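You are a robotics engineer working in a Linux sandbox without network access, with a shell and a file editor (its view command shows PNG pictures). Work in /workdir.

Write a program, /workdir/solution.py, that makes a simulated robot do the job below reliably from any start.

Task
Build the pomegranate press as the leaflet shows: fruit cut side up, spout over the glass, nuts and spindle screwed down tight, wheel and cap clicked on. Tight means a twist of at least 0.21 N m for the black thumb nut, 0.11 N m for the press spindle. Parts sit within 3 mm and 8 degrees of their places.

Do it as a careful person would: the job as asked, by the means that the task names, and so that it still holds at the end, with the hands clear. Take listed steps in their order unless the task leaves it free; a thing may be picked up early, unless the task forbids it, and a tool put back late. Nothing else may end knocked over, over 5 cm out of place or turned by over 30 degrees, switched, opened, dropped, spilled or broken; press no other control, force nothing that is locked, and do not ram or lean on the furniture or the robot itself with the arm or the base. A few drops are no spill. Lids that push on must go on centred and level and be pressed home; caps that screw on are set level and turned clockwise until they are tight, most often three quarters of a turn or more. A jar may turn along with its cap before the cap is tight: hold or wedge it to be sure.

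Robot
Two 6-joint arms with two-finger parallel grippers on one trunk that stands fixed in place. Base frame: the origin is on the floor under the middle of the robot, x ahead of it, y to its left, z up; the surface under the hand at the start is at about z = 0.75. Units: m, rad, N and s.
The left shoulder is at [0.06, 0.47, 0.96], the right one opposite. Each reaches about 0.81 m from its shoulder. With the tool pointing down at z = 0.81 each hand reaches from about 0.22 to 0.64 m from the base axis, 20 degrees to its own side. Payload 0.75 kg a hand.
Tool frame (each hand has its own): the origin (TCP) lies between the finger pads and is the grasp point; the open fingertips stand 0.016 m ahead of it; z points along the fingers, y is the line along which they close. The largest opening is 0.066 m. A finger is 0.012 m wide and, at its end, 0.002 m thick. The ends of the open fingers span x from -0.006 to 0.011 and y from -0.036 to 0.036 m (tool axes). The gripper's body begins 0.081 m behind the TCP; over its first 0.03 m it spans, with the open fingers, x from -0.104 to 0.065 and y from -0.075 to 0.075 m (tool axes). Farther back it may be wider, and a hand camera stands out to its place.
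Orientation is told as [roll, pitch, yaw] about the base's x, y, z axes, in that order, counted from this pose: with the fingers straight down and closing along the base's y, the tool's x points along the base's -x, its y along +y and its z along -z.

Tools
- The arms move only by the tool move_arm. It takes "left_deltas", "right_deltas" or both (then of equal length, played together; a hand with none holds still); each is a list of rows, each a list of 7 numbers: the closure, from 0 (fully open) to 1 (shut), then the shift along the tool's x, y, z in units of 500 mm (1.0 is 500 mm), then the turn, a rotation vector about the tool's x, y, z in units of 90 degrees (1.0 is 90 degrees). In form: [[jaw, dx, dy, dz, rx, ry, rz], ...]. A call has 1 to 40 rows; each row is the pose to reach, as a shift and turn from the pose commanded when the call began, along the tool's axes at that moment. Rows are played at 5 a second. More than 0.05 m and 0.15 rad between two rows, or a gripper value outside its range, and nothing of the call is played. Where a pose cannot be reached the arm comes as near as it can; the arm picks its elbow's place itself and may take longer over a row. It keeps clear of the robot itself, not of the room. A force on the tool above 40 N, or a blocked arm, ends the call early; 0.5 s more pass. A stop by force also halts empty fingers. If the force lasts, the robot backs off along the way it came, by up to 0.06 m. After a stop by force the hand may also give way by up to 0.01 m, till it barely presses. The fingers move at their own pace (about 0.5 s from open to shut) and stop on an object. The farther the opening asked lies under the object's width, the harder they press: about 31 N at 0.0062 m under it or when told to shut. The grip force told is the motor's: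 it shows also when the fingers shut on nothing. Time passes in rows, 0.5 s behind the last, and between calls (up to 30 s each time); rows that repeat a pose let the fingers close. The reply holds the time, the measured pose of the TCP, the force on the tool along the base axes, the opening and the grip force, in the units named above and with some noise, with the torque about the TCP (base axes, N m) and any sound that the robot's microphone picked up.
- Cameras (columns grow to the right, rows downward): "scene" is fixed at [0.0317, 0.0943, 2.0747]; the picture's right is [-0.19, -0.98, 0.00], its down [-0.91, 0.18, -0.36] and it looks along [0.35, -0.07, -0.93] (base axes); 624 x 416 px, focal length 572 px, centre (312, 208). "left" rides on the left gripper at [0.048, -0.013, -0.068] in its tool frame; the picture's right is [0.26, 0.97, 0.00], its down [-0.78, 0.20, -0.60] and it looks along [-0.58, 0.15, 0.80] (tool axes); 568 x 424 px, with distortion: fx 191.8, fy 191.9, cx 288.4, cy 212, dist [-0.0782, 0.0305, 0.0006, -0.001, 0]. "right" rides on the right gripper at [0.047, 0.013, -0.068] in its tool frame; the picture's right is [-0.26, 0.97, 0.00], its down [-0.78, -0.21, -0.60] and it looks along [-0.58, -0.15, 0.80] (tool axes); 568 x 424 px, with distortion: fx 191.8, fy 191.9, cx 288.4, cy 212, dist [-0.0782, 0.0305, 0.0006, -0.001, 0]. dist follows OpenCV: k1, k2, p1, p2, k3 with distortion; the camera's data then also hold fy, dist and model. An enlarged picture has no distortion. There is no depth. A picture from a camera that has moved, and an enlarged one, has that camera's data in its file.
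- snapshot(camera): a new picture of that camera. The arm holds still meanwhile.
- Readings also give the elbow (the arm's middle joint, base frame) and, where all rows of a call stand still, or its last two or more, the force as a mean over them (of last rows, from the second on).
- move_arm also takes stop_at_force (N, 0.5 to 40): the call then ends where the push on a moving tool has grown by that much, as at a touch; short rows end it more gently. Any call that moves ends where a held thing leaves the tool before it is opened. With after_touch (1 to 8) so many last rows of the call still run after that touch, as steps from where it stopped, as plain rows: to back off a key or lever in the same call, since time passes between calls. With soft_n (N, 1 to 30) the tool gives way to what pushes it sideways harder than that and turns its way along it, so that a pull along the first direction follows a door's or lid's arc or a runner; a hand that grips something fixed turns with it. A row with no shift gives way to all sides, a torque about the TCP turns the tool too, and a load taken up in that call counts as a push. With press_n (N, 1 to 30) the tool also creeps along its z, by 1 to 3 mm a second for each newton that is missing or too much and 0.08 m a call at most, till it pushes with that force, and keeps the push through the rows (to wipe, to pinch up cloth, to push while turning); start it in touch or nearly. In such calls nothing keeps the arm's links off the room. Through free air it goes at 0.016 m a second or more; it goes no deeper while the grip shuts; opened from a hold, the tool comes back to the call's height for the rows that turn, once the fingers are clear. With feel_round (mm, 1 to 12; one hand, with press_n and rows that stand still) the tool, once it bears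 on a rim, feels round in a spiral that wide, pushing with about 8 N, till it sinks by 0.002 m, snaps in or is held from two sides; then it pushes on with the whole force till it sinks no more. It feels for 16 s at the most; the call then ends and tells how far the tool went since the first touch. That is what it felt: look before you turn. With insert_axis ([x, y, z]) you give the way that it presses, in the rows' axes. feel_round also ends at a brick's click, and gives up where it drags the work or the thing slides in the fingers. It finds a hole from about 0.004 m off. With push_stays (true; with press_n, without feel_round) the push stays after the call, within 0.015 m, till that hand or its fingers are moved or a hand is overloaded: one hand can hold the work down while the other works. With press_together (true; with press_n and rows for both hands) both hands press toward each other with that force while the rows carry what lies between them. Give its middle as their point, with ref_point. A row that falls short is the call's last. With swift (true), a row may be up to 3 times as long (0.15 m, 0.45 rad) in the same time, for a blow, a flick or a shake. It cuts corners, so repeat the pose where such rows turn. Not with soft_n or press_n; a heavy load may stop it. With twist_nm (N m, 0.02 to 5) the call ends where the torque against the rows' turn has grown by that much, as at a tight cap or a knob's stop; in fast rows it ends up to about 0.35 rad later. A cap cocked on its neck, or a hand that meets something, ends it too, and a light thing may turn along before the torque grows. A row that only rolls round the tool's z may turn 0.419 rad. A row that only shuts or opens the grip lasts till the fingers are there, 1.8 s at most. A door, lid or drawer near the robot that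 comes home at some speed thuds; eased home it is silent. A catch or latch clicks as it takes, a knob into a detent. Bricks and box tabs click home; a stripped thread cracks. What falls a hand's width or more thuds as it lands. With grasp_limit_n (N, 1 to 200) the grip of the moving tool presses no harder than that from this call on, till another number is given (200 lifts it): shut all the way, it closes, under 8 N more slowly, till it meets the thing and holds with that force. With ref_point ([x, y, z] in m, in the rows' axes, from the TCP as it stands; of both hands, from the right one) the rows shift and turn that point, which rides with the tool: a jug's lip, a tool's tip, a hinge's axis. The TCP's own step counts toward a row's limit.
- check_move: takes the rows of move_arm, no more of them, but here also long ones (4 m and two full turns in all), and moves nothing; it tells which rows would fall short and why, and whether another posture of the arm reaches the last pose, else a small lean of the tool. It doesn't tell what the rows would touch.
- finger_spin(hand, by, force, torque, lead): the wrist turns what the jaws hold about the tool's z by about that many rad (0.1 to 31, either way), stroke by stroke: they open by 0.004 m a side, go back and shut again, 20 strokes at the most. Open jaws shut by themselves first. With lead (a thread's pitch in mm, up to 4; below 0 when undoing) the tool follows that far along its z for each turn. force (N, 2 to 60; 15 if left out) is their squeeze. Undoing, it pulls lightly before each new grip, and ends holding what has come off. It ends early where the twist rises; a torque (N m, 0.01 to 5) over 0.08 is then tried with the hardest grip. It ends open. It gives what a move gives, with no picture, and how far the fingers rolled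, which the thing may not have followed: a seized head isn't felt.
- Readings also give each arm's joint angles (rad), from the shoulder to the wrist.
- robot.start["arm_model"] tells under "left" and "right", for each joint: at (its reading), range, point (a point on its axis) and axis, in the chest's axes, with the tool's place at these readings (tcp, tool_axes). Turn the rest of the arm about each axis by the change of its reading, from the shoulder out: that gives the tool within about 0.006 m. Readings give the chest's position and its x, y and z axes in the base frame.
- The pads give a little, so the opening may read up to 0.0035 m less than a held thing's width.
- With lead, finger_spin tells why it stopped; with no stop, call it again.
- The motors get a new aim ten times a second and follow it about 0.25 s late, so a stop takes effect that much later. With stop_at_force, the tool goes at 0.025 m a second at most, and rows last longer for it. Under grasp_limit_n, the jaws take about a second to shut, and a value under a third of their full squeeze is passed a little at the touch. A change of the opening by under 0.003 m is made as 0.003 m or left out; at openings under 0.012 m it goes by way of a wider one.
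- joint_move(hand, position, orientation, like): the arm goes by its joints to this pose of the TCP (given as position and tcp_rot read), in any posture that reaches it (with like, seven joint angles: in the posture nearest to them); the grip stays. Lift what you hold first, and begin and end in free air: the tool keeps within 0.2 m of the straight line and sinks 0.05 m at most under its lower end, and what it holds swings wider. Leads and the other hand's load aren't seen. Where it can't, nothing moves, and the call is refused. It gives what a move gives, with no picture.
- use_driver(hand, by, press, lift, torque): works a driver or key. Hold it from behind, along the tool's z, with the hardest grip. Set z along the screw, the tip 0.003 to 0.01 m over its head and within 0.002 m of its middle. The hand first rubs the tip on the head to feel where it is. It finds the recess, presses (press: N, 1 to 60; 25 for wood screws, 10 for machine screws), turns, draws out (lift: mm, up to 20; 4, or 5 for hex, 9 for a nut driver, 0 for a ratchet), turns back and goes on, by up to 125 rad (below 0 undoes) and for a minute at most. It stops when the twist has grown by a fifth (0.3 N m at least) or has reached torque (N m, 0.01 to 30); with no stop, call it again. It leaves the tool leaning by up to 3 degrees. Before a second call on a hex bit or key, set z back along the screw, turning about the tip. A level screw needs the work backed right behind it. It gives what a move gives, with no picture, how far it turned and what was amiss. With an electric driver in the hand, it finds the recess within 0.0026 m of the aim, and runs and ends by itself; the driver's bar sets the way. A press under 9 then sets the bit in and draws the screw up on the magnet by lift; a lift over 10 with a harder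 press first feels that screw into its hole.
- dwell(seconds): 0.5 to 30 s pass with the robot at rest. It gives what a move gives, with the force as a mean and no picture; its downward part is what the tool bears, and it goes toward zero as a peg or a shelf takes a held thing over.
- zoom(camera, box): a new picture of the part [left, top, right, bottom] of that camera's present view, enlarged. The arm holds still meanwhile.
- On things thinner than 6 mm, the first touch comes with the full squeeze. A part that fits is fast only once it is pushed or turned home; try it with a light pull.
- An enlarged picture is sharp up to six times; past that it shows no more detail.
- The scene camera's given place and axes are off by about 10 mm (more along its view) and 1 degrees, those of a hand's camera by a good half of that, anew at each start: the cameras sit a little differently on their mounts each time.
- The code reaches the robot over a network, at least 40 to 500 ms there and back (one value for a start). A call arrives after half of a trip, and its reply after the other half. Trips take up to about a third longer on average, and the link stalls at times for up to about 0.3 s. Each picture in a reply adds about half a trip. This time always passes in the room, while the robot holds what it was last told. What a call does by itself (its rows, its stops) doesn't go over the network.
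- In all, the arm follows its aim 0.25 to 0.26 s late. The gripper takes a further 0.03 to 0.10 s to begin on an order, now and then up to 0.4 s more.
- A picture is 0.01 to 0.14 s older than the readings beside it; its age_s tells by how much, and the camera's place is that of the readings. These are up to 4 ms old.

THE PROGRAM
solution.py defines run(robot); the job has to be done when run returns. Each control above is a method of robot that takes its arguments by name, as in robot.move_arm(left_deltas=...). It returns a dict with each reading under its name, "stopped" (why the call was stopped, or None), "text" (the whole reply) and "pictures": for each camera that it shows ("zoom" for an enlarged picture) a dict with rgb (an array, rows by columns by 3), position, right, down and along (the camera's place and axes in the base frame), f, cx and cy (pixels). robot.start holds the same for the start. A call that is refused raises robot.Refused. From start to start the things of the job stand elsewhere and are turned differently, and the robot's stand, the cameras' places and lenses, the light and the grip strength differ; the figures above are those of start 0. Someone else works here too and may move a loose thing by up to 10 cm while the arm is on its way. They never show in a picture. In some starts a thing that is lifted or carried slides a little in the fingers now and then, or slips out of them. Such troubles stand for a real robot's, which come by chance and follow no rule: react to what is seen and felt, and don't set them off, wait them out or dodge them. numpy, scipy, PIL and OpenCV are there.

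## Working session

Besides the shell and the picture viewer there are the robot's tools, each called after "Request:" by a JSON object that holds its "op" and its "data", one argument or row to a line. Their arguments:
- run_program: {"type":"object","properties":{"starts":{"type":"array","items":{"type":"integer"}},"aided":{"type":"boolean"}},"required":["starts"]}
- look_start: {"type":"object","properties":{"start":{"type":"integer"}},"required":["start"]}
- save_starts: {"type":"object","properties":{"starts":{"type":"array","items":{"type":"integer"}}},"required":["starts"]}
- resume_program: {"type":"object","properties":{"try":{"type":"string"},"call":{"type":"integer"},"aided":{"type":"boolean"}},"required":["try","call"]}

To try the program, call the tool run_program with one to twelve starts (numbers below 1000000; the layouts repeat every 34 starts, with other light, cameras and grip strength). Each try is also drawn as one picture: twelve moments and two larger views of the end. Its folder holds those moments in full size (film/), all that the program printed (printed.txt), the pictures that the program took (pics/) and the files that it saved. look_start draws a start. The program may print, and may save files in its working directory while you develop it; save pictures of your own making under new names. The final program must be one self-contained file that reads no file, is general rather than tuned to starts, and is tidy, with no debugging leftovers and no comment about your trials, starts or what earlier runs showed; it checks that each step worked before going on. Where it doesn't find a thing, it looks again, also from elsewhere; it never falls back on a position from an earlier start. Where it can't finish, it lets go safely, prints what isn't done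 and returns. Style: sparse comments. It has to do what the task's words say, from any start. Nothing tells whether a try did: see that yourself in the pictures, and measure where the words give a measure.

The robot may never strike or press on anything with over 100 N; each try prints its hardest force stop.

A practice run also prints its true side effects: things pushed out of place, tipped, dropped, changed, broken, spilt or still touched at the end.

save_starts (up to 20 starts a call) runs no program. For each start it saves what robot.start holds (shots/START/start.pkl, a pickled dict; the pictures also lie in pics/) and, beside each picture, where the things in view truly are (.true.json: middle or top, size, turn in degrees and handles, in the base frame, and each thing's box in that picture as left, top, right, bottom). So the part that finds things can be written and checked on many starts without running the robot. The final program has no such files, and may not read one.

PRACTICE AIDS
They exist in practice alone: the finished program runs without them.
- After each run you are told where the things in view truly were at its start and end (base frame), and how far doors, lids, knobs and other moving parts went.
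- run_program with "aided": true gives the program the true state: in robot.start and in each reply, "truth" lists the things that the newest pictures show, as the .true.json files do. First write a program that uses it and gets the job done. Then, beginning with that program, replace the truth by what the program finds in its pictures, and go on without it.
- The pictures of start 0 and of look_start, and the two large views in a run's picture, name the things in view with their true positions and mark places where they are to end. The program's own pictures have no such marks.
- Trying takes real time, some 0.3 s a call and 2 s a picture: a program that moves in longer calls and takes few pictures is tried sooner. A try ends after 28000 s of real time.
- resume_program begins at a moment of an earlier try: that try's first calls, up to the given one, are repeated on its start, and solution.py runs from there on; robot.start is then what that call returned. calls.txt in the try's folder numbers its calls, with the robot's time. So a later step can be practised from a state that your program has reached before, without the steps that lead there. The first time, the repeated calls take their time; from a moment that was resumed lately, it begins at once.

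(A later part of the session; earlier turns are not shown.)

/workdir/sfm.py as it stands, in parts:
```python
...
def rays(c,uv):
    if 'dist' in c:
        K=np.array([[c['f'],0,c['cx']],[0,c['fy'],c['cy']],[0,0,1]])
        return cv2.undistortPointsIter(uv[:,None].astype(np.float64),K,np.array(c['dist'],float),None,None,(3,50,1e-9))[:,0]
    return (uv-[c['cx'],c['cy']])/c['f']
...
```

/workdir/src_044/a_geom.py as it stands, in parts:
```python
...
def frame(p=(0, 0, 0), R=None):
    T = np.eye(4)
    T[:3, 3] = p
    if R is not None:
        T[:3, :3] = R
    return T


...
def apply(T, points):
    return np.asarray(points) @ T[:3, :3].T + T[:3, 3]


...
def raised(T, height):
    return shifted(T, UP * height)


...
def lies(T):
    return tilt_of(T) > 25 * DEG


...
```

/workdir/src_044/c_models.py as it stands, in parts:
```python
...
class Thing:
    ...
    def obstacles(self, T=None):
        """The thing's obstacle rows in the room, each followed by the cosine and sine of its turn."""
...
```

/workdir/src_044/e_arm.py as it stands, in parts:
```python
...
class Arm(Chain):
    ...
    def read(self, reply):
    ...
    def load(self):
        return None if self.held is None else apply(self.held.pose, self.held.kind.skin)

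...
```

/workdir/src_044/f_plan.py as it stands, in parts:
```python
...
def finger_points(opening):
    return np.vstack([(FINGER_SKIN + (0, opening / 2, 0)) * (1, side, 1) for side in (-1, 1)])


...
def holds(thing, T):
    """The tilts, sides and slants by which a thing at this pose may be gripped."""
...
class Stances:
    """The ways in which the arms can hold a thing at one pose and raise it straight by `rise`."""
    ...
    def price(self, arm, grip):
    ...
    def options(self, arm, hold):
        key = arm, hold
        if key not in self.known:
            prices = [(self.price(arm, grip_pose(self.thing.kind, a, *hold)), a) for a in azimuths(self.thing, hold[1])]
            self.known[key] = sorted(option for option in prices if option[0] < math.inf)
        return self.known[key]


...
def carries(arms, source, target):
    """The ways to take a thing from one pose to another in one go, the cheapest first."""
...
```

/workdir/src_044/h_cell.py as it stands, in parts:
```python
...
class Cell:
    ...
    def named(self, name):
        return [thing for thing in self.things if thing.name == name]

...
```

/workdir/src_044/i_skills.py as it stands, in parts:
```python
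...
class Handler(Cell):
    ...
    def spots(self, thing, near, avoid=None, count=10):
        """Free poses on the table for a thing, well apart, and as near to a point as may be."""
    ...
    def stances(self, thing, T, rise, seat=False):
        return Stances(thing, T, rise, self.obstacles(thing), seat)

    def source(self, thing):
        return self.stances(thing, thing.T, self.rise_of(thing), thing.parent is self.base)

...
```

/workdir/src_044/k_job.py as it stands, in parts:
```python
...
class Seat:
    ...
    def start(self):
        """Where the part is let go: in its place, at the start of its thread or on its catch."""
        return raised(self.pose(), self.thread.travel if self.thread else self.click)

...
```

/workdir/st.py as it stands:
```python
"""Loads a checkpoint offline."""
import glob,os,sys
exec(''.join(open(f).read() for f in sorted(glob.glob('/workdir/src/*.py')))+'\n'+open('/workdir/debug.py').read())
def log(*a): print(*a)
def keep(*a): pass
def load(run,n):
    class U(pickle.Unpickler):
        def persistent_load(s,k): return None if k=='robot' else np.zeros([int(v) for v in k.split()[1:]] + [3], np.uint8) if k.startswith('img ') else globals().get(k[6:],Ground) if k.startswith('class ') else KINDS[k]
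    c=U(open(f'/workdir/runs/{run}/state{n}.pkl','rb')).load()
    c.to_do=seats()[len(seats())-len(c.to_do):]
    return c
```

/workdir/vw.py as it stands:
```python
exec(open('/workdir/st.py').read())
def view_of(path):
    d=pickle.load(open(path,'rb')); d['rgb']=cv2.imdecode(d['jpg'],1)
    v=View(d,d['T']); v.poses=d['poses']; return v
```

```bash
cd /workdir && export OMP_NUM_THREADS=1 OPENBLAS_NUM_THREADS=1 && cat > t.py <<'E'
exec(open('/workdir/vw.py').read())
import time
np.set_printoptions(precision=3,suppress=True)
for run,n in (('044_start40',1130),('044_start49',1131)):
    c=load(run,n); seat=c.to_do[0]; seat.guides=[c.named(k)[0] for k in seat.over]
    t=c.named('spindle')[0]; print(run,t.T[:3,3],t.T[:3,2],c.base.T[:3,3],c.rack.T[:3,3])
    goal=c.base.T@seat.start(); src=c.source(t); tg=c.stances(t,goal,seat.rise+HOVER+2*MM,True)
    print('src',[(a.side,np.round(np.array(h)/DEG)[::2].tolist(),round(src.options(a,h)[0][0],1)) for a in c.arms for h in holds(t,t.T) if src.options(a,h)])
    print('tg',[(a.side,np.round(np.array(h)/DEG)[::2].tolist(),round(tg.options(a,h)[0][0],1)) for a in c.arms for h in holds(t,t.T) if tg.options(a,h)])
    for near in (goal[:3,3],np.array([.42,0,0]),t.T[:3,3]):
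        t0=time.time()
        for spot in c.spots(t,near):
            st=c.stances(t,spot,0.02)
            a=carries(c.arms,src,st)[:1]; b=carries(c.arms,st,tg)[:1]
            print(' ',spot[:2,3],round(math.atan2(spot[1,2],spot[0,2])/DEG),[(w.arm.side,round(w.price,1)) for w in a],[(w.arm.side,round(w.price,1)) for w in b]) if a or b else 0
        print(time.time()-t0)
E
python t.py 2>&1 | sed 's/np.float64//g' | cut -c1-900
```

```text
044_start40 [ 0.661 -0.106  0.758] [-0.748  0.649  0.136] [0.42  0.15  0.751] [ 0.496 -0.148  0.75 ]
src [('right', [90.0, -90.0], (1.7)), ('right', [90.0, 90.0], (2.4)), ('right', [-30.0, -70.0], (2.2)), ('right', [-30.0, 70.0], (1.7)), ('right', [30.0, -70.0], (3.9)), ('right', [30.0, 70.0], (2.5)), ('right', [-42.0, -70.0], (1.6)), ('right', [-42.0, 70.0], (1.8)), ('right', [42.0, -36.0], (3.4)), ('right', [42.0, 70.0], (2.0)), ('right', [-124.0, -70.0], (3.3)), ('right', [124.0, 70.0], (2.6)), ('right', [-136.0, -70.0], (2.6)), ('right', [136.0, 70.0], (2.9))]
tg [('left', [0.0, 0.0], (0.2)), ('left', [-12.0, 0.0], (0.3)), ('left', [12.0, 0.0], (0.5)), ('left', [-22.0, 0.0], (0.5)), ('left', [22.0, 0.0], (0.8)), ('left', [-32.0, 0.0], (0.8)), ('left', [32.0, 0.0], (1.2)), ('left', [-41.0, 0.0], (1.2)), ('left', [41.0, 0.0], (1.7)), ('left', [-50.0, 0.0], (1.6)), ('left', [50.0, 0.0], (2.2)), ('left', [-60.0, 0.0], (2.1)), ('left', [60.0, 0.0], (2.8)), ('left', [-72.0, 0.0], (2.9)), ('left', [72.0, 0.0], (3.7)), ('left', [-85.0, 0.0], (3.9)), ('left', [85.0, 0.0], (4.8)), ('right', [-50.0, 0.0], (1.8)), ('right', [50.0, 0.0], (2.3)), ('right', [-60.0, 0.0], (2.3)), ('right', [60.0, 0.0], (3.1)), ('right', [-72.0, 0.0], (3.1)), ('right', [72.0, 0.0], (3.9)), ('right', [-85.0, 0.0], (4.2)), ('right', [85.0, 0.0], (5.1))]
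  [0.514 0.184] 0 [] [('left', (4.7))]
  [0.346 0.296] 0 [] [('left', (3.7))]
  [0.526 0.14 ] 0 [] [('left', (6.1))]
  [0.524 0.148] 45 [] [('left', (3.6))]
  [0.512 0.196] 45 [] [('left', (2.9))]
  [0.536 0.104] 45 [] [('left', (4.0))]
  [0.528 0.13 ] 90 [] [('left', (2.8))]
  [0.54  0.086] 90 [] [('left', (3.4))]
  [0.516 0.182] 90 [] [('left', (2.7))]
  [0.564 0.136] 135 [] [('left', (4.3))]
  [0.552 0.188] 135 [] [('left', (3.8))]
  [0.576 0.092] 135 [] [('left', (4.4))]
  [0.582 0.168] 180 [] [('left', (5.6))]
  [0.57 0.22] 180 [] [('left', (4.5))]
  [0.594 0.124] 180 [] [('left', (5.5))]
  [0.564 0.208] -135 [] [('left', (5.7))]
  [0.576 0.164] -135 [] [('left', (4.8))]
  [0.552 0.26 ] -135 [] [('left', (4.5))]
  [0.528 0.218] -90 [] [('left', (6.2))]
  [0.516 0.27 ] -90 [] [('left', (4.5))]
  [0.54  0.174] -90 [] [('left', (6.4))]
  [0.508 0.22 ] -45 [] [('left', (4.4))]
  [0.52  0.176] -45 [] [('left', (5.0))]
  [0.496 0.272] -45 [] [('left', (3.6))]
5.59273099899292
  [ 0.374 -0.004] 0 [('right', (3.7))] [('right', (4.9))]
  [ 0.326 -0.004] 0 [('right', (3.4))] [('left', (4.5))]
  [ 0.422 -0.012] 0 [('right', (4.2))] [('right', (7.5))]
  [ 0.388 -0.032] 45 [('right', (3.7))] [('right', (6.6))]
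  [ 0.376 -0.092] 45 [('right', (3.3))] [('left', (4.3))]
  [ 0.36  -0.136] 45 [('right', (3.2))] [('right', (3.8))]
  [ 0.404 -0.058] 90 [('right', (3.4))] [('left', (5.2))]
  [ 0.404 -0.106] 90 [('right', (3.2))] [('left', (3.1))]
  [ 0.436 -0.026] 90 [('right', (5.1))] []
  [ 0.416 -0.04 ] 135 [('right', (3.5))] [('left', (3.8))]
  [ 0.46 -0.02] 135 [('right', (4.0))] [('right', (6.2))]
  [ 0.568 -0.008] 135 [('right', (5.1))] [('left', (6.3))]
  [ 0.442 -0.004] 180 [('right', (3.3))] [('left', (3.0))]
  [ 0.49  -0.008] 180 [('right', (3.4))] [('left', (3.2))]
  [ 0.394 -0.004] 180 [('right', (3.1))] [('left', (3.8))]
  [0.432 0.016] -135 [('right', (3.4))] [('right', (3.3))]
  [0.568 0.04 ] -135 [('right', (6.2))] [('right', (3.9))]
  [ 0.428 -0.032] -135 [('right', (3.2))] [('right', (4.0))]
  [0.404 0.01 ] -90 [('right', (3.3))] [('right', (3.3))]
  [0.44  0.038] -90 [('right', (3.7))] [('right', (3.1))]
  [ 0.4   -0.042] -90 [('right', (3.3))] [('right', (3.2))]
  [0.372 0.004] -45 [('right', (3.5))] [('right', (3.1))]
  [0.412 0.028] -45 [('right', (3.8))] [('right', (4.0))]
  [0.524 0.036] -45 [('right', (4.4))] []
11.246206045150757
  [ 0.612 -0.18 ] 45 [('right', (5.1))] []
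  [ 0.648 -0.208] 45 [('right', (5.6))] []
  [ 0.6   -0.224] 45 [('right', (4.1))] []
  [ 0.656 -0.198] 90 [('right', (4.0))] []
  [ 0.612 -0.186] 90 [('right', (3.6))] [('right', (6.0))]
  [ 0.684 -0.234] 90 [('right', (4.0))] []
  [ 0.684 -0.18 ] 135 [('right', (3.8))] []
  [ 0.64  -0.164] 135 [('right', (3.7))] [('right', (4.8))]
  [ 0.652 -0.212] 135 [('right', (3.4))] [('right', (4.5))]
  [ 0.662 -0.14 ] 180 [('right', (3.8))] [('right', (3.4))]
  [ 0.694 -0.172] 180 [('right', (4.2))] [('right', (3.2))]
  [ 0.658 -0.032] 180 [('right', (5.7))] []
  [ 0.66  -0.136] -135 [('right', (4.3))] [('right', (3.2))]
  [ 0.692 -0.168] -135 [('right', (4.9))] [('right', (3.2))]
  [ 0.624 -0.122] -90 [('right', (3.6))] [('right', (3.9))]
  [ 0.668 -0.074] -90 [('right', (4.8))] []
  [ 0.6   -0.112] -45 [('right', (4.1))] []
  [ 0.64  -0.136] -45 [('right', (4.5))] []
  [0.612 0.   ] -45 [('right', (6.2))] []
4.338871002197266
044_start49 [ 0.571 -0.012  0.755] [ 0.239 -0.951  0.198] [0.405 0.202 0.751] [ 0.512 -0.035  0.75 ]
src [('right', [-30.0, -70.0], (1.8)), ('right', [-30.0, -36.0], (4.7)), ('right', [-30.0, 70.0], (1.6)), ('right', [30.0, -70.0], (1.9)), ('right', [30.0, 36.0], (4.1)), ('right', [30.0, 70.0], (1.9)), ('right', [-42.0, -70.0], (2.6)), ('right', [-42.0, 70.0], (1.6)), ('right', [42.0, -70.0], (1.8)), ('right', [42.0, 70.0], (2.5))]
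tg [('left', [0.0, 0.0], (0.2)), ('left', [-12.0, 0.0], (0.4)), ('left', [12.0, 0.0], (0.5)), ('left', [-22.0, 0.0], (0.6)), ('left', [22.0, 0.0], (0.8)), ('left', [-32.0, 0.0], (0.8)), ('left', [32.0, 0.0], (1.2)), ('left', [-41.0, 0.0], (1.2)), ('left', [41.0, 0.0], (1.7)), ('left', [-50.0, 0.0], (1.6)), ('left', [50.0, 0.0], (2.2)), ('left', [-60.0, 0.0], (2.1)), ('left', [60.0, 0.0], (2.8)), ('left', [-72.0, 0.0], (2.9)), ('left', [72.0, 0.0], (3.7)), ('left', [-85.0, 0.0], (4.0)), ('left', [85.0, 0.0], (4.9)), ('right', [-60.0, 0.0], (2.6)), ('right', [60.0, 0.0], (3.3)), ('right', [-72.0, 0.0], (3.7)), ('right', [72.0, 0.0], (4.2)), ('right', [-85.0, 0.0], (5.1)), ('right', [85.0, 0.0], (6.0))]
  [0.499 0.24 ] 0 [] [('left', (3.4))]
  [0.351 0.352] 0 [] [('left', (2.8))]
  [0.511 0.196] 0 [] [('left', (3.7))]
  [0.508 0.2  ] 45 [] [('left', (2.7))]
  [0.496 0.252] 45 [] [('left', (2.5))]
  [0.52  0.156] 45 [] [('left', (3.2))]
  [0.512 0.183] 90 [] [('left', (2.6))]
  [0.524 0.139] 90 [] [('left', (3.0))]
  [0.504 0.231] 90 [] [('left', (2.5))]
  [0.548 0.188] 135 [] [('left', (4.1))]
  [0.54  0.236] 135 [] [('left', (3.6))]
  [0.56  0.144] 135 [] [('left', (4.1))]
  [0.565 0.22 ] 180 [] [('left', (4.7))]
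  [0.557 0.268] 180 [] [('left', (4.4))]
  [0.577 0.176] 180 [] [('left', (4.6))]
  [0.548 0.26 ] -135 [] [('left', (4.8))]
  [0.56  0.216] -135 [] [('left', (3.7))]
  [0.54  0.308] -135 [] [('left', (4.4))]
  [0.512 0.269] -90 [] [('left', (4.2))]
  [0.524 0.225] -90 [] [('left', (4.2))]
  [0.504 0.317] -90 [] [('left', (3.7))]
  [0.496 0.256] -45 [] [('left', (3.6))]
  [0.488 0.304] -45 [] [('left', (3.0))]
  [0.508 0.212] -45 [] [('left', (4.0))]
6.85872220993042
  [0.351 0.   ] 0 [('right', (3.2))] [('left', (3.8))]
  [ 0.355 -0.048] 0 [('right', (3.0))] [('right', (3.6))]
  [0.323 0.036] 0 [('right', (3.2))] [('left', (4.2))]
  [ 0.368 -0.04 ] 45 [('right', (3.4))] [('left', (3.2))]
  [0.356 0.004] 45 [] [('left', (4.4))]
  [ 0.324 -0.028] 45 [('right', (3.1))] [('left', (2.7))]
  [ 0.404 -0.049] 90 [('right', (3.3))] [('left', (2.8))]
  [ 0.392 -0.005] 90 [('right', (4.2))] [('left', (4.8))]
  [ 0.408 -0.097] 90 [('right', (3.1))] [('left', (2.7))]
  [ 0.416 -0.04 ] 135 [('right', (3.2))] [('left', (2.8))]
  [0.412 0.008] 135 [('right', (3.3))] [('left', (3.7))]
  [ 0.42  -0.088] 135 [('right', (3.1))] [('left', (2.7))]
  [0.413 0.   ] 180 [('right', (3.2))] [('left', (2.5))]
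  [ 0.421 -0.048] 180 [('right', (3.0))] [('left', (2.7))]
  [0.385 0.036] 180 [('right', (3.2))] [('left', (2.6))]
  [0.408 0.032] -135 [('right', (3.0))] [('left', (3.1))]
  [ 0.416 -0.016] -135 [('right', (2.9))] [('right', (3.4))]
  [0.372 0.004] -135 [('right', (2.9))] [('right', (3.4))]
  [0.404 0.041] -90 [('right', (3.0))] [('right', (3.4))]
  [ 0.408 -0.007] -90 [('right', (2.9))] [('right', (3.4))]
  [0.36  0.029] -90 [('right', (2.9))] [('right', (3.3))]
  [0.368 0.032] -45 [('right', (3.2))] [('right', (3.5))]
  [ 0.372 -0.016] -45 [('right', (3.1))] [('right', (3.3))]
  [0.328 0.008] -45 [('right', (2.9))] [('right', (3.3))]
12.555281400680542
  [ 0.652 -0.04 ] 135 [('right', (6.4))] []
  [0.648 0.008] 135 [] [('left', (4.0))]
  [ 0.676 -0.08 ] 135 [('right', (5.9))] []
  [0.64  0.001] -90 [('right', (5.3))] []
  [0.604 0.02 ] -45 [('right', (6.3))] []
  [ 0.616 -0.024] -45 [('right', (4.7))] []
2.361811637878418
```

View /workdir/runs/044_start40/film.png

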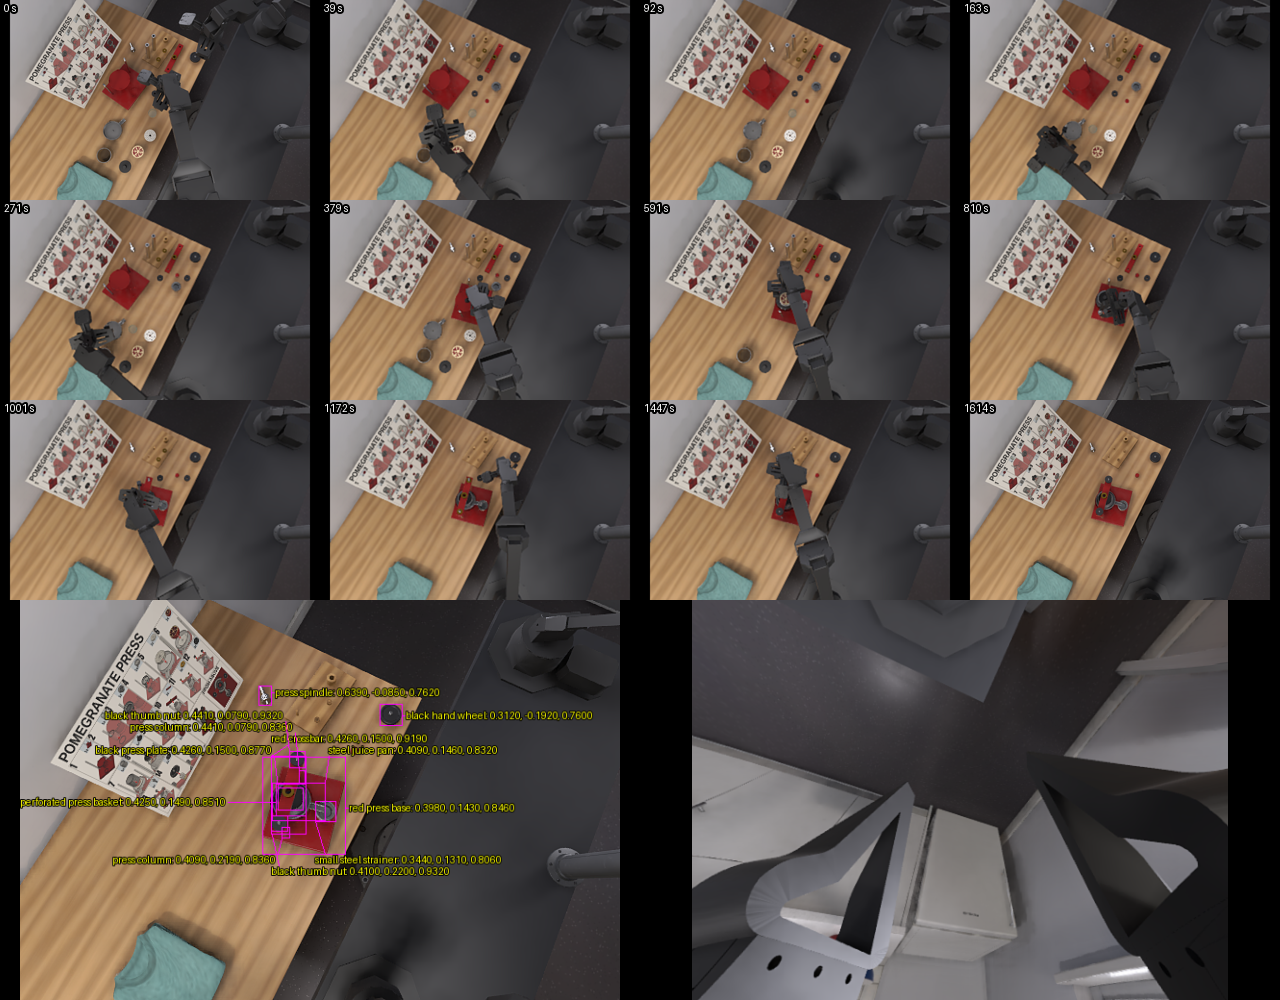

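```bash
cd /workdir && grep -v '\[k' runs/044_start19/log.txt | awk '/checkpoint 1119/,/checkpoint 12[0-9][0-9]/' | grep -v TRACE | cut -c1-160 | head -70; echo; grep -v '\[k' runs/044_start38/log.txt | awk '/checkpoint 866/,/TROUBLE/' | cut -c1-160; echo;  grep -v '\[k' runs/044_start52/log.txt | awk '/checkpoint 1032/,/TROUBLE/' | cut -c1-160
```

```text
=== checkpoint 1119 cpu 188 next spindle
    right [ 317.  -638.2 1070.1] w 65.7 F [ 4.  -3.   1.4] 
    right [ 150.4 -618.9 1079.7] w 65.7 F [ 1.7 -0.7  2. ] 
  base 0.59 [-0.5  0.   1.1  0.   0.1 -0.1]
  rack 0.71 [-0.7 -0.   0.5 -0.   0.   0.1]
plan spindle [(5.0, True), (6.3, False), (6.6, False), (6.7, False)]
pick spindle right az 165 tilt -60 1
    right [ 545.9 -303.8  969.1] w 65.7 F [-7.2 -0.7 -0.5] 
    right [490.4  -5.  821.9] w 65.7 F [-6.7 -4.9  2.5] 
  lying spindle score 0.58 tilt 79 [-1.9  1.4 -1.  -1.5  0.5  0.3]
    right [491.2  -5.2 822. ] w 43.7 F [-6.7 -5.5  3.1] 
TROUBLE a pose is out of reach
=== checkpoint 1134 cpu 197 next spindle
    right [491.4  -5.1 822. ] w 53.8 F [-8.2 -4.6  3.5] 
    right [490.1  -6.5 999.1] w 53.8 F [ 1.1  1.4 -4.4] 
    right [ 490.1   -6.5 1000.1] w 65.7 F [ 4.5  2.  -1.9] 
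    right [ 367.1 -574.  1081.5] w 65.7 F [ 5.4 -3.5  3.1] 
    right [ 149.9 -618.7 1079.6] w 65.7 F [ 2.4 -2.5  1.8] 
  base 0.59 [-0.5  0.   1.1  0.   0.1 -0.1]
  rack 0.71 [-0.7 -0.   0.5 -0.   0.   0.1]
plan spindle [(5.8, True), (6.2, False), (6.4, False), (6.5, False)]
pick spindle right az 345 tilt 60 1
    right [ 548.3 -372.6 1033.1] w 65.7 F [-3.3 -0.4 -0.4] 
    right [488.7  17.5 921.4] w 65.7 F [-10.1  -8.4  -1.4] 
  lying spindle score 0.64 tilt 79 [-4.6 -0.4 -1.  -0.3  0.1  3.9]
    right [488.5  17.4 921.9] w 43.7 F [-9.7 -7.3 -0.6] 
TROUBLE a pose is out of reach
=== checkpoint 1152 cpu 206 next spindle
    right [488.2  17.7 922.1] w 53.8 F [-10.3  -7.7  -0.8] 
    right [ 488.    16.6 1002.1] w 53.8 F [-9.8 -7.9 -3.7] 
    right [ 487.8   17.  1003.7] w 65.7 F [-4.4 -2.7 -0.7] 
    right [ 275.7 -342.3 1038.5] w 65.7 F [5.1 2.  1.8] 
    right [ 150.5 -619.7 1077.7] w 65.7 F [-1.9  3.5 -3.1] 
  base 0.59 [-0.5  0.   1.1  0.   0.1 -0.1]
  rack 0.71 [-0.7 -0.1  0.4 -0.   0.   0.1]
found lying spindle 0.61 [499.9  47.2 756.3] tilt 80
plan spindle [(5.5, True), (6.4, False), (6.6, False), (6.8, False)]
pick spindle right az 165 tilt -50 1
    right [ 539.1 -273.6  968.7] w 65.7 F [-7.1 -1.6 -0.7] 
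    right [487.3 -17.8 859.8] w 65.7 F [-7.1 -4.2  3.1] 
  lying spindle score 0.60 tilt 79 [ 5.   1.   0.1  0.4 -0.1 -4.2]
    right [488.8 -17.  860.2] w 43.7 F [-6.7 -6.   2.4] 
    right [494.1 -55.2 829. ] w 43.7 F [-8.6 -7.   1.8] 
    right [483.9   5.6 797.3] w 43.7 F [-0.2 -0.6  1.9] 
    right [484.8   3.5 797.1] w 43.7 F [12.1 10.  -3.4] 
settle 1 [-0.1 -0.3  0.2 -0.   0.2  0. ]
    right [485.2   3.2 776.5] w 43.7 F [-9.2 -6.8  2. ] 
    right [484.7   3.2 775.9] w 43.7 F [-9.5 -7.1  2.1] 
    right [485.7   3.6 775.6] w 43.5 F [-9.6 -7.8  3.5] 
    right [485.7   3.5 775.5] w 43.5 F [6.3 6.1 5. ] 
    right [485.7   3.4 775.4] w 43.3 F [1.7 0.8 5.9] 
settle 3 [-1.  -0.3 -1.4 -0.5  0.3 -0.1]
    right [484.2   2.  774.1] w 24.9 F [0.8 0.  3.6] 
    right [483.5   1.  780.9] w 24.9 F [ 6.8  6.5 -5.3] 
    right [483.9   1.9 784.4] w 24.9 F [ 6.2  3.8 -4.9] 
settle 1 [ 0.3  0.2  1.6  0.1  0.1 -0.4]
  vantage 0.81 [ 0. 22. 15.]
TROUBLE no free way for the right arm
=== checkpoint 1181 cpu 219 next spindle
    right [542.4  -2.4 802.9] w 24.9 F [1.  1.2 1.3] 
    right [541.7  -3.3 779.8] w 24.7 F [1.6 2.  2.4] 
    right [542.1  -2.7 774.7] w 24.7 F [4.3 2.4 4.2] 
  sink [ 1.   0.2 -0.4  0.1 -0.2  0. ]
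    right [541.2  -2.9 773.8] w 34.8 F [2.2 2.3 2.3] 
    right [540.6  -2.7 799.2] w 34.8 F [ 5.4  6.1 -3.9] 
    right [540.2  -3.1 799. ] w 65.7 F [ 3.9  2.9 -4.9] 
    right [ 452.5 -168.  1078.8] w 65.7 F [7.8 5.3 2.8] 
    right [ 193.9 -560.6 1072.6] w 65.7 F [ 0.7  1.5 -0.5] 
    right [ 148.8 -619.7 1078.6] w 65.7 F [-1.7  3.3 -4. ] 
  base 0.59 [-0.5  0.   1.1  0.   0.1 -0.1]

=== checkpoint 866 cpu 131 next spindle
TRACE ba -1,1 | cr 1,-0 | di 0,2 | gl -0,1 | ha 1,-0 | pa -0,0 y0 | pl -1,0 | st -0,1
    right [ 219.6 -447.7 1045.3] w 65.7 F [3.9 0.5 2.1] 
    right [ 151.  -620.8 1079.2] w 65.7 F [-1.4  3.2 -2.7] 
  base 0.56 [-0.7 -1.2  1.3  0.   0.   0. ]
  rack 0.70 [-0.4  0.2  0.5 -0.   0.   0.1]
plan spindle [(4.0, True)]
pick spindle right az 180 tilt -41 1
    right [ 420.2 -392.6  836.2] w 65.7 F [-4.5 -1.2  1.8] 
    right [ 447.4 -369.7  820.1] w 65.7 F [-5.9 -1.6  1.5] 
  lying spindle score 0.70 tilt 83 [-1.8 -4.5 -1.4 -0.5  1.5 -5.9]
    right [ 448.2 -369.5  819.6] w 43.7 F [-1.5 -0.5  1.5] 
    right [ 403.3 -361.4  801.8] w 43.7 F [-3.5 -2.2  3. ] 
    right [ 404.2 -359.6  801.9] w 43.7 F [-1.9 -1.9  3.3] 
settle 1 [-0.9 -0.2 -0.2 -0.1  0.4  0.1]
    right [ 405.2 -359.8  776.3] w 43.7 F [-2.3 -1.9  4.8] 
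    right [ 404.2 -359.6  774.2] w 43.7 F [1.2 0.6 3.8] 
    right [ 403.2 -359.5  773.7] w 43.7 F [ 2.6  1.5 -4.3] 
settle 2 [ 0.2 -0.4  0.6 -0.3  0.  -0.2]
    right [ 403.3 -359.6  774.2] w 25.1 F [ 1.8 -0.4  0.3] 
    right [ 402.8 -358.9  784.1] w 25.1 F [ 3.   1.7 -7.9] 
  vantage 0.73 [-22.  44.  15.]
TROUBLE no free way for the right arm

=== checkpoint 1032 cpu 134 next spindle
TRACE ba -1,-1 | cr 0,-1 | di -1,-0 | gl 0,-0 | ha -2,-0 | pa -1,-0 y0 | pl -1,-1 | st 0,-0
    right [ 253.  -340.3 1031.7] w 65.7 F [2.7 2.8 1.4] 
    right [ 151.8 -621.3 1080. ] w 65.7 F [-1.1  2.  -2.6] 
  base 0.59 [-0.9  2.3  0.2 -0.   0.1 -0. ]
  rack 0.78 [ 3.5  1.3 -0.6 -0.   0.   0.3]
plan spindle [(5.3, True), (6.8, False), (6.9, False), (7.0, False)]
pick spindle right az 195 tilt -72 1
    right [ 418.  -393.1  913. ] w 65.7 F [-4.8 -0.7  1. ] 
    right [ 621.6 -236.6  826. ] w 65.7 F [4.4 2.3 0.9] 
  lying spindle score 0.69 tilt 86 [1.7 2.5 2.5 3.6 2.8 0.5]
    right [ 621.2 -236.5  825.7] w 43.8 F [-7.9 -4.8  0.1] 
TROUBLE a pose is out of reach
```

```bash
cd /workdir && cat runs/044_start17/log.txt | awk '/checkpoint 623/,/checkpoint 665/' | grep -v TRACE | cut -c1-200 | head -80
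```

```text
=== checkpoint 623 cpu 97 next washer
    right [ 397.7 -524.3 1084.1] w 65.9 F [ 7.2 -1.1  2.2] 
    right [ 151.  -620.1 1079.6] w 65.9 F [ 2.5 -2.9  3.1] 
  [k 137]
  base 0.59 [0.8 0.2 0.8 0.  0.1 0. ]
  rack 0.64 [-2.1 -0.2  0.4 -0.  -0.   0.8]
plan washer [(4.4, True)]
pick washer right az 0 tilt -32 1
    right [ 352.3 -376.3  912.4] w 65.9 F [-5.2 -1.   1. ] 
    right [ 512.7 -203.2  803.7] w 65.9 F [-6.9 -3.3  2.7] 
  [k 138]
  sight washer score 0.86 n 245 surprise 1.4 [-2.3 -1.7 -1.5  0.3  0.4 -0. ]
    right [ 512.6 -202.8  802.9] w 35.8 F [-5.3 -2.6  0.7] 
    right [ 514.6 -200.9  791.1] w 35.8 F [-8.2 -3.   2.5] 
    right [ 513.4 -200.9  790.4] w 35.8 F [ 5.8  2.1 -4.2] 
    right [ 513.1 -201.   790.2] w 35.8 F [ 8.8  3.4 -5. ] 
settle 2 [-0.5 -0.8  0.9 -0.1  0.  -0.3]
    right [ 512.9 -201.7  781.9] w 35.8 F [2.2 1.1 2.7] 
    right [ 512.7 -201.6  781.7] w 35.8 F [1.8 1.3 2.3] 
    right [ 511.8 -202.   779.7] w 35.8 F [-5.9 -2.1  2.7] 
    right [ 513.2 -201.4  780.4] w 35.8 F [-7.2 -2.2  2. ] 
settle 3 [-0.6 -0.3  0.1  0.1 -0.   0.2]
    right [ 514.7 -201.1  781. ] w 22.7 F [-9.4 -3.   2.8] 
    right [ 515.5 -201.1  796.7] w 22.7 F [ 8.5  3.1 -4.5] 
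  vantage 0.74 [ 0. 22. 15.]
    right [360.2 114.1 972.8] w 22.7 F [-4.  -7.2 -0.7] 
    right [359.  117.4 974.1] w 22.7 F [10.6 16.3  1.8] 
  [k 139]
  sight washer score 0.87 n 236 surprise 0.2 [ 0.1  0.1  0.6  0.  -0.2  0.1]
  [k 140]
  [k 141]
  sight press score 0.59 n 738 surprise 1.4 [-0.6 -0.2  0.4  0.   0.5  0.1]
    right [357.1  93.3 969.5] w 22.7 F [10.1 14.5  1. ] 
    right [357.3  93.7 960.2] w 22.7 F [-5.3 -9.6 -0.8] 
  [k 142]
  sight washer score 0.85 n 231 surprise 0.0 [-0.   0.  -0.   0.1  0.  -0. ]
    right [359.3  96.8 962.3] w 22.7 F [ -6.7 -11.1  -2.1] 
    right [358.3  95.2 959.5] w 22.7 F [ 9.1 13.7  1.8] 
    right [357.8  95.6 962.1] w 22.7 F [-2.1 -3.4  0.3] 
    right [357.7  95.9 959.1] w 22.7 F [-1.   0.2  0.9] 
settle 4 [ 0.1 -0.3 -1.  -0.2  0.3  0.1]
  probe over washer thought [72.4  0.3] foot 194.7 TRUE [72.6 -0.3] foot 195 tilt 1 yaw -179.0 F [-1.   0.2  0.9]
    right [358.   97.5 954.8] w 22.7 F [1.  0.2 7.7] 
  sink [ 0.1  2.   5.3  0.8 -0.1  0. ]
    right [357.6  99.  950.4] w 22.7 F [1.2 0.8 5.5] the right tool went since the first touch: [-0.0006, 0.0013, -0.0043] | stopped in row 12 (right hand): it sank and bears again, or is held from tw
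  press 3 at [ 68.    0.3 200. ] [1.2 0.8 5.5] the right tool went since the first touch: [-0.0006, 0.0013, -0.0043] | stopped in row 12 (right hand): it sank and bears again, or is held from two side
    right [357.   98.7 950.5] w 22.7 F [-1.8 -4.1  3.7] 
  sink [-0.8  3.4 16.5  1.9 -0.9 -0. ]
  probe stuck washer thought [75.6  0.6] foot 186.3 TRUE [74.6 -0.4] foot 179 tilt 55 yaw -173.0 F [-1.8 -4.1  3.7]
    right [357.4  95.9 963.3] w 22.7 F [ -7.7 -11.7  -3.1] 
    right [357.2  95.6 967.2] w 22.7 F [-6.6 -9.8 -2.8] 
settle 1 [ 0.7  0.  -0.6  0.2 -0.1 -0.1]
  vantage 0.74 [  0. -44.  15.]
    right [358.   51.5 975.4] w 22.7 F [ 7.7 11.2  0.7] 
  wider 0.12 0.18 n 241 238 [  0.2  -3.4  -6.8 -32.9   0.7  -2.2]
  [k 143]
  sight washer score 0.12 n 241 surprise 2.7 [ 0.3  0.8  1.8 -0.   0.5 -0.3]
TROUBLE the washer does not sit in the fingers as it should
=== checkpoint 665 cpu 102 next washer
```

```bash
cd /workdir && export OMP_NUM_THREADS=1 OPENBLAS_NUM_THREADS=1 && cat > t.py <<'E'
exec(open('/workdir/vw.py').read())
np.set_printoptions(precision=4,suppress=True)
c=load('044_start17',665); arm=c.arms[1]; t=arm.held
print(t.pose, arm.as_taken, lies(t.T))
sp=c.spots(t,arm.T[:3,3]); print([s[:2,3] for s in sp])
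pose=t.pose
tips=apply(inv(pose), finger_points(t.kind.open)); print(tips[:,2].min())
ob=c.obstacles()
for s in sp[:3]:
    print([round(Stances(t,raised(s@frame(R=rz(a)),0.003),0.02,ob).price(arm,inv(pose)),1) for a in np.arange(0,6.28,.5)])
E
python t.py 2>&1 | sed 's/np.float64//g' | cut -c1-900; grep -h -A6 "probe over washer" runs/04[34]_*/log.txt | grep -E "probe|sink|press 3" | cut -c1-120 | head -120
```

```text
[[-0.8489  0.0002  0.5286 -0.0013]
 [ 0.0027  1.      0.004  -0.    ]
 [-0.5286  0.0048 -0.8489  0.0163]
 [ 0.      0.      0.      1.    ]] [[-0.8489  0.0002  0.5286 -0.0013]
 [ 0.0027  1.      0.004  -0.    ]
 [-0.5286  0.0048 -0.8489  0.0163]
 [ 0.      0.      0.      1.    ]] False
[array([0.356, 0.18 ]), array([0.308, 0.176]), array([0.404, 0.184]), array([0.276, 0.036]), array([0.272, 0.084]), array([0.452, 0.184]), array([ 0.276, -0.012]), array([0.524, 0.068]), array([0.332, 0.22 ]), array([0.38 , 0.224])]
0.00045825972067624864
[inf, inf, inf, inf, inf, inf, inf, inf, inf, inf, inf, inf, inf]
[inf, inf, inf, inf, inf, inf, inf, inf, inf, inf, inf, inf, inf]
[inf, inf, inf, inf, inf, inf, inf, inf, inf, inf, inf, inf, inf]
  probe over washer thought [-71.7   0.3] foot 193.9 TRUE [-72.3   1.5] foot 194 tilt 0 yaw 23.0 F [10.9 14.9  2.4]
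  sink [-0.4  0.1  0.6 -0.   0.   0.1]
  sink [-0.6 -0.6  0.2 -0.   0.  -0.1]
  probe over washer thought [71.9 -0.3] foot 192.8 TRUE [71.2 -0.5] foot 193 tilt 0 yaw 21.0 F [6.1 7.  0.8]
  sink [-0.6 -0.6 -1.4 -0.1  0.   0.2]
  sink [ 0.3 -0.8  0.  -0.3 -0.1  0.1]
  probe over washer thought [-72.9  -0.3] foot 194.1 TRUE [-72.1   1.6] foot 194 tilt 1 yaw -24.0 F [ 7.9 12.4  1.8]
  sink [-0.  -0.2 -4.5 -0.3  0.1 -0.1]
  sink [-0.1  0.8  1.1  0.3 -0.1 -0.3]
  probe over washer thought [72.7 -0.3] foot 193.4 TRUE [73.2  0.5] foot 193 tilt 0 yaw 0.0 F [-2.1 -3.9 -0.5]
  sink [ 0.1  0.4  1.1  0.  -0.1  0.3]
  sink [-0.   1.   1.9  0.2 -0.2  0. ]
  probe over washer thought [-72.3  -0.1] foot 192.6 TRUE [-72.5  -0.8] foot 192 tilt 0 yaw 1.0 F [ 7.4 -2.4 -0.3]
  sink [-0.7  0.1  0.8 -0.  -0.1  0.3]
  sink [ 0.4 -0.5  3.5 -0.2 -0.1 -0. ]
  probe over washer thought [72.  0.] foot 191.5 TRUE [71.5  1.2] foot 191 tilt 0 yaw -44.0 F [ 5.4 -5.   0.6]
  sink [-0.2  0.6 -0.2 -0.2  0.1  0. ]
  sink [ 0.3 -0.2  0.6 -0.2  0.1  0.1]
  probe over washer thought [-73.1  -0.7] foot 191.4 TRUE [-72.5  -0.8] foot 191 tilt 1 yaw -38.0 F [ 3.3  5.7 -1.9]
  sink [-0.7 -0.5  1.5  0.  -0.   0.2]
  sink [-0.4  0.2  0.5  0.4  0.1  0.1]
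  probe over washer thought [72.7 -0.4] foot 192.9 TRUE [72.4  0.1] foot 193 tilt 0 yaw 0.0 F [ 3.7  3.6 -1.5]
  sink [-0.3  1.   4.1  0.3 -0.1 -0. ]
  sink [-0.5  2.4 14.   1.3 -0.6  0.2]
  sink [-0.2  3.  11.6  1.6 -0.8  0.1]
  probe over washer thought [72.5 -0.1] foot 194.5 TRUE [71.4  0.2] foot 195 tilt 0 yaw 5.0 F [-3.1 -2.   1.1]
  sink [ 0.3  0.4  5.9  0.5 -0.2  0.3]
  press 3 at [ 79.1  -1.4 182.1] [-0.4 -0.3  1.4] the right tool went since the first touch: [-0.0014, -0.0012, -0.0151]
  sink [ 0.   0.3  6.1  0.8 -0.3 -0.2]
  probe over washer thought [-72.    0.9] foot 192.8 TRUE [-72.   0.] foot 193 tilt 0 yaw -159.0 F [ -7.3 -11.   -2.5]
  sink [-0.6 -1.  -2.  -0.1  0.2 -0.2]
  sink [ 0.6  0.4  1.7  0.  -0.   0.1]
  probe over washer thought [71.7 -0.8] foot 193.7 TRUE [72.  0.] foot 193 tilt 1 yaw -179.0 F [ 6.   7.8 -0.5]
  sink [ 0.7 -0.4  0.9  0.1  0.1 -0.3]
  sink [ 0.6  0.6  0.7  0.3 -0.2 -0. ]
  probe over washer thought [-72.3   0.8] foot 192.1 TRUE [-72.   2.] foot 192 tilt 1 yaw -23.0 F [ 8.3 12.2  1.5]
  sink [ 0.7  0.6  6.8  0.6 -0.3 -0.1]
  press 3 at [-65.5  -0.9 184.9] [5.6 7.  4.2] the right tool went since the first touch: [-0.0021, -0.0007, -0.0204] | 
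  probe over washer thought [72.   0.1] foot 195.1 TRUE [74.1  0.9] foot 194 tilt 1 yaw 0.0 F [-6.2 -8.5 -2.5]
  sink [-0.9  0.9  0.8  0.2 -0.1  0.2]
  sink [-0.1  0.9  2.   0.5 -0.3  0.2]
  probe over washer thought [-72.2   0.1] foot 192.4 TRUE [-72.1   0.6] foot 192 tilt 1 yaw 0.0 F [10.  14.4  1.2]
  sink [ 0.3  0.3  0.7  0.3 -0.2 -0. ]
  sink [0.5 0.8 1.7 0.8 0.2 0.1]
  probe over washer thought [72.7  0.3] foot 192.3 TRUE [72.2  0.5] foot 191 tilt 0 yaw 27.0 F [ 0.4  1.  -3.3]
  sink [-0.4 -0.5 -0.1  0.   0.1 -0. ]
  sink [ 0.7  0.8  1.9  0.2 -0.3 -0. ]
  probe over washer thought [-72.2  -0.3] foot 192.5 TRUE [-72.5   0.8] foot 192 tilt 1 yaw -23.0 F [ 7.3 12.3  1.4]
  sink [-0.7 -0.8 -3.1 -0.1  0.1  0.1]
  sink [ 0.1  0.7  1.   0.6  0.2 -0.2]
  probe over washer thought [72.4  0.3] foot 192.2 TRUE [72.5  1.2] foot 192 tilt 0 yaw 0.0 F [ 8.4 11.9  1.1]
  sink [-1.   0.3 -0.5  0.  -0.2 -0. ]
  sink [-0.1  0.6  1.5  0.3 -0.3 -0.1]
  probe over washer thought [-72.    0.3] foot 193.7 TRUE [-71.  -0.] foot 194 tilt 1 yaw -21.0 F [ 9.9 15.1  1.6]
  sink [-0.5 -0.1 -0.9  0.1 -0.  -0. ]
  sink [-0.5  0.4  0.5  0.3  0.  -0. ]
  probe over washer thought [71.7 -0.3] foot 194.0 TRUE [72.  0.] foot 193 tilt 0 yaw 0.0 F [ 8.9 11.2  2.8]
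  sink [ 0.1  0.4 -1.7  0.1  0.1 -0.1]
  sink [-0.   0.2  1.3  0.3 -0.3  0. ]
  probe over washer thought [-72.3   0.1] foot 193.9 TRUE [-70.5   2.3] foot 194 tilt 1 yaw -17.0 F [ 8.5 12.7  3.1]
  sink [-1.   1.2  1.5  0.1 -0.1  0.2]
  sink [-0.5  1.2  1.8  0.6 -0.1 -0.1]
  probe over washer thought [71.7 -0.2] foot 193.3 TRUE [71.5  0.8] foot 194 tilt 0 yaw 24.0 F [-5.4 -5.4 -1.6]
  sink [-0.2 -0.5  0.5 -0.  -0.1 -0. ]
  sink [-0.1  0.6  0.9  0.  -0.  -0.1]
  probe over washer thought [-71.5   0.3] foot 194.0 TRUE [-72.5   0.8] foot 193 tilt 1 yaw -22.0 F [ 0.6 -0.4  3.4]
  sink [-0.5 -0.5 -0.3  0.1  0.3 -0.1]
  sink [ 0.  -1.3  0.8 -0.2  0.1 -0.1]
  probe over washer thought [72.  -0.7] foot 194.3 TRUE [70.5  0.3] foot 194 tilt 0 yaw 1.0 F [2.2 3.7 2.5]
  sink [ 0.2 -0.1  2.3 -0.   0.1  0. ]
  sink [ 0.1  0.2  0.9  0.2  0.1 -0.2]
  probe over washer thought [-72.   -0.1] foot 195.2 TRUE [-71.6  -0.7] foot 195 tilt 1 yaw -153.0 F [ 9.2 11.7  1.6]
  sink [-0.2 -0.3  3.1 -0.1 -0.1  0.1]
  sink [-0.   0.3  0.4 -0.1 -0.   0.1]
  probe over washer thought [72.4  0.3] foot 194.7 TRUE [72.6 -0.3] foot 195 tilt 1 yaw -179.0 F [-1.   0.2  0.9]
  sink [ 0.1  2.   5.3  0.8 -0.1  0. ]
  press 3 at [ 68.    0.3 200. ] [1.2 0.8 5.5] the right tool went since the first touch: [-0.0006, 0.0013, -0.0043] | s
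  sink [-0.8  3.4 16.5  1.9 -0.9 -0. ]
  probe over washer thought [-71.1  -0.6] foot 192.0 TRUE [-70.8  -0.2] foot 192 tilt 1 yaw 0.0 F [-0.4 -0.1 -3.1]
  sink [ 0.3  0.5 -4.9 -0.2  0.3 -0. ]
  sink [ 0.1  0.7  2.7  0.5 -0.  -0.1]
  probe over washer thought [72.7  0.1] foot 193.0 TRUE [72.9  1.3] foot 193 tilt 1 yaw 24.0 F [-8.6 -9.6 -3.5]
  sink [ 0.9  0.1  6.5  0.4 -0.4  0.2]
  press 3 at [ 71.   -0.4 185.9] [2.4 2.9 5.2] the right tool went since the first touch: [-0.0013, 0.0009, -0.0212] | s
  probe over washer thought [-72.    0.8] foot 193.3 TRUE [-72.   1.] foot 193 tilt 1 yaw -22.0 F [2.8 4.5 2.4]
  sink [ 2.3  1.3  7.   0.7 -0.4 -0.2]
  press 3 at [-64.4   0.3 184.7] [-4.1 -6.3  0.6] the right tool went since the first touch: [-0.0023, -0.0014, -0.0218]
  probe over washer thought [72.   0.3] foot 194.3 TRUE [72.1  1. ] foot 195 tilt 0 yaw 0.0 F [ 8.3 10.1  1.3]
  sink [ 0.   0.5  2.3 -0.1 -0.3 -0. ]
  sink [ 0.1 -0.4  0.9 -0.1 -0.3 -0.1]
  probe over washer thought [-72.1   0.5] foot 192.5 TRUE [-71.1   1. ] foot 192 tilt 0 yaw 0.0 F [11.2 15.4  2.9]
  sink [ 0.1 -0.4 -1.4 -0.1  0.1 -0.3]
  sink [ 0.3 -0.3  0.6 -0.  -0.  -0.5]
  probe over washer thought [72.4  0.3] foot 192.7 TRUE [72.  1.] foot 193 tilt 0 yaw 0.0 F [-1.7 -4.1 -1.2]
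  sink [-0.4  0.2  1.2  0.  -0.2  0.1]
  sink [ 0.1  0.   2.  -0.1 -0.   0.1]
  probe over washer thought [-72.    0.4] foot 195.1 TRUE [-71.5   0.3] foot 195 tilt 1 yaw -1.0 F [ 9.5 15.7  2.8]
  sink [ 0.2  0.3 -1.5 -0.5  0.1 -0.5]
  sink [-0.7  0.1  0.  -0.1  0.  -0.2]
  probe over washer thought [71.7  0.4] foot 193.2 TRUE [72.5 -0.2] foot 192 tilt 0 yaw 0.0 F [ 1.7  1.3 -4.2]
  sink [ 0.   0.5  1.5  0.1 -0.2 -0.1]
  sink [ 0.5  1.2  1.7  0.2 -0.3 -0.1]
  probe over washer thought [-71.8   0.4] foot 194.3 TRUE [-71.6   0. ] foot 194 tilt 1 yaw -68.0 F [0.2 0.1 2.3]
  sink [ 0.8 -0.3  1.5 -0.2  0.   0.1]
  sink [ 1.2 -0.9  0.  -0.1 -0.3  0. ]
  probe over washer thought [71.9  1.5] foot 195.4 TRUE [72.   2.2] foot 196 tilt 0 yaw -38.0 F [-8.4 -8.5 -0.9]
  sink [ 0.8  0.8  5.4  0.5  0.2 -0.1]
  press 3 at [ 79.7  -1.6 182.7] [-0.9 -3.4  3.4] the right tool went since the first touch: [-0.0007, 0.0006, -0.0202] 
  probe over washer thought [-71.9  -0.2] foot 194.6 TRUE [-73.7  -1.6] foot 194 tilt 1 yaw 20.0 F [ 9.6 15.3  1.6]
  sink [ 0.3  0.8  6.7  0.4 -0.  -0.5]
  press 3 at [-62.    0.7 184.6] [-5.6 -7.4 -1.9] the right tool went since the first touch: [0.0004, -0.0032, -0.0209] 
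  probe over washer thought [70.8  1.4] foot 198.8 TRUE [68.6  0.9] foot 199 tilt 0 yaw 24.0 F [-2.  -2.8 -3.5]
  sink [ 0.8  1.7  6.6  0.8 -0.7 -0.1]
  press 3 at [ 74.8   0.2 185.9] [3.3 4.8 6.3] the right tool went since the first touch: [-0.0003, -0.0024, -0.0218] | 
  probe over washer thought [-71.7  -1.2] foot 193.8 TRUE [-72.6  -0.3] foot 193 tilt 1 yaw 0.0 F [-1.3 -3.1  1.2]
  sink [-0.5  0.   0.8  0.2  0.   0.1]
  sink [-0.4  0.3  1.9  0.6  0.   0.3]
  probe over washer thought [71.8 -0.4] foot 194.6 TRUE [71.6 -0.7] foot 194 tilt 0 yaw 0.0 F [-7.  -9.6 -3.6]
  sink [ 0.3  0.4  4.8  0.2 -0.3 -0.2]
  press 3 at [ 70.4  -0.1 186.2] [8.8 8.4 6.1] the right tool went since the first touch: [-0.0003, 0.0011, 0.0]
```

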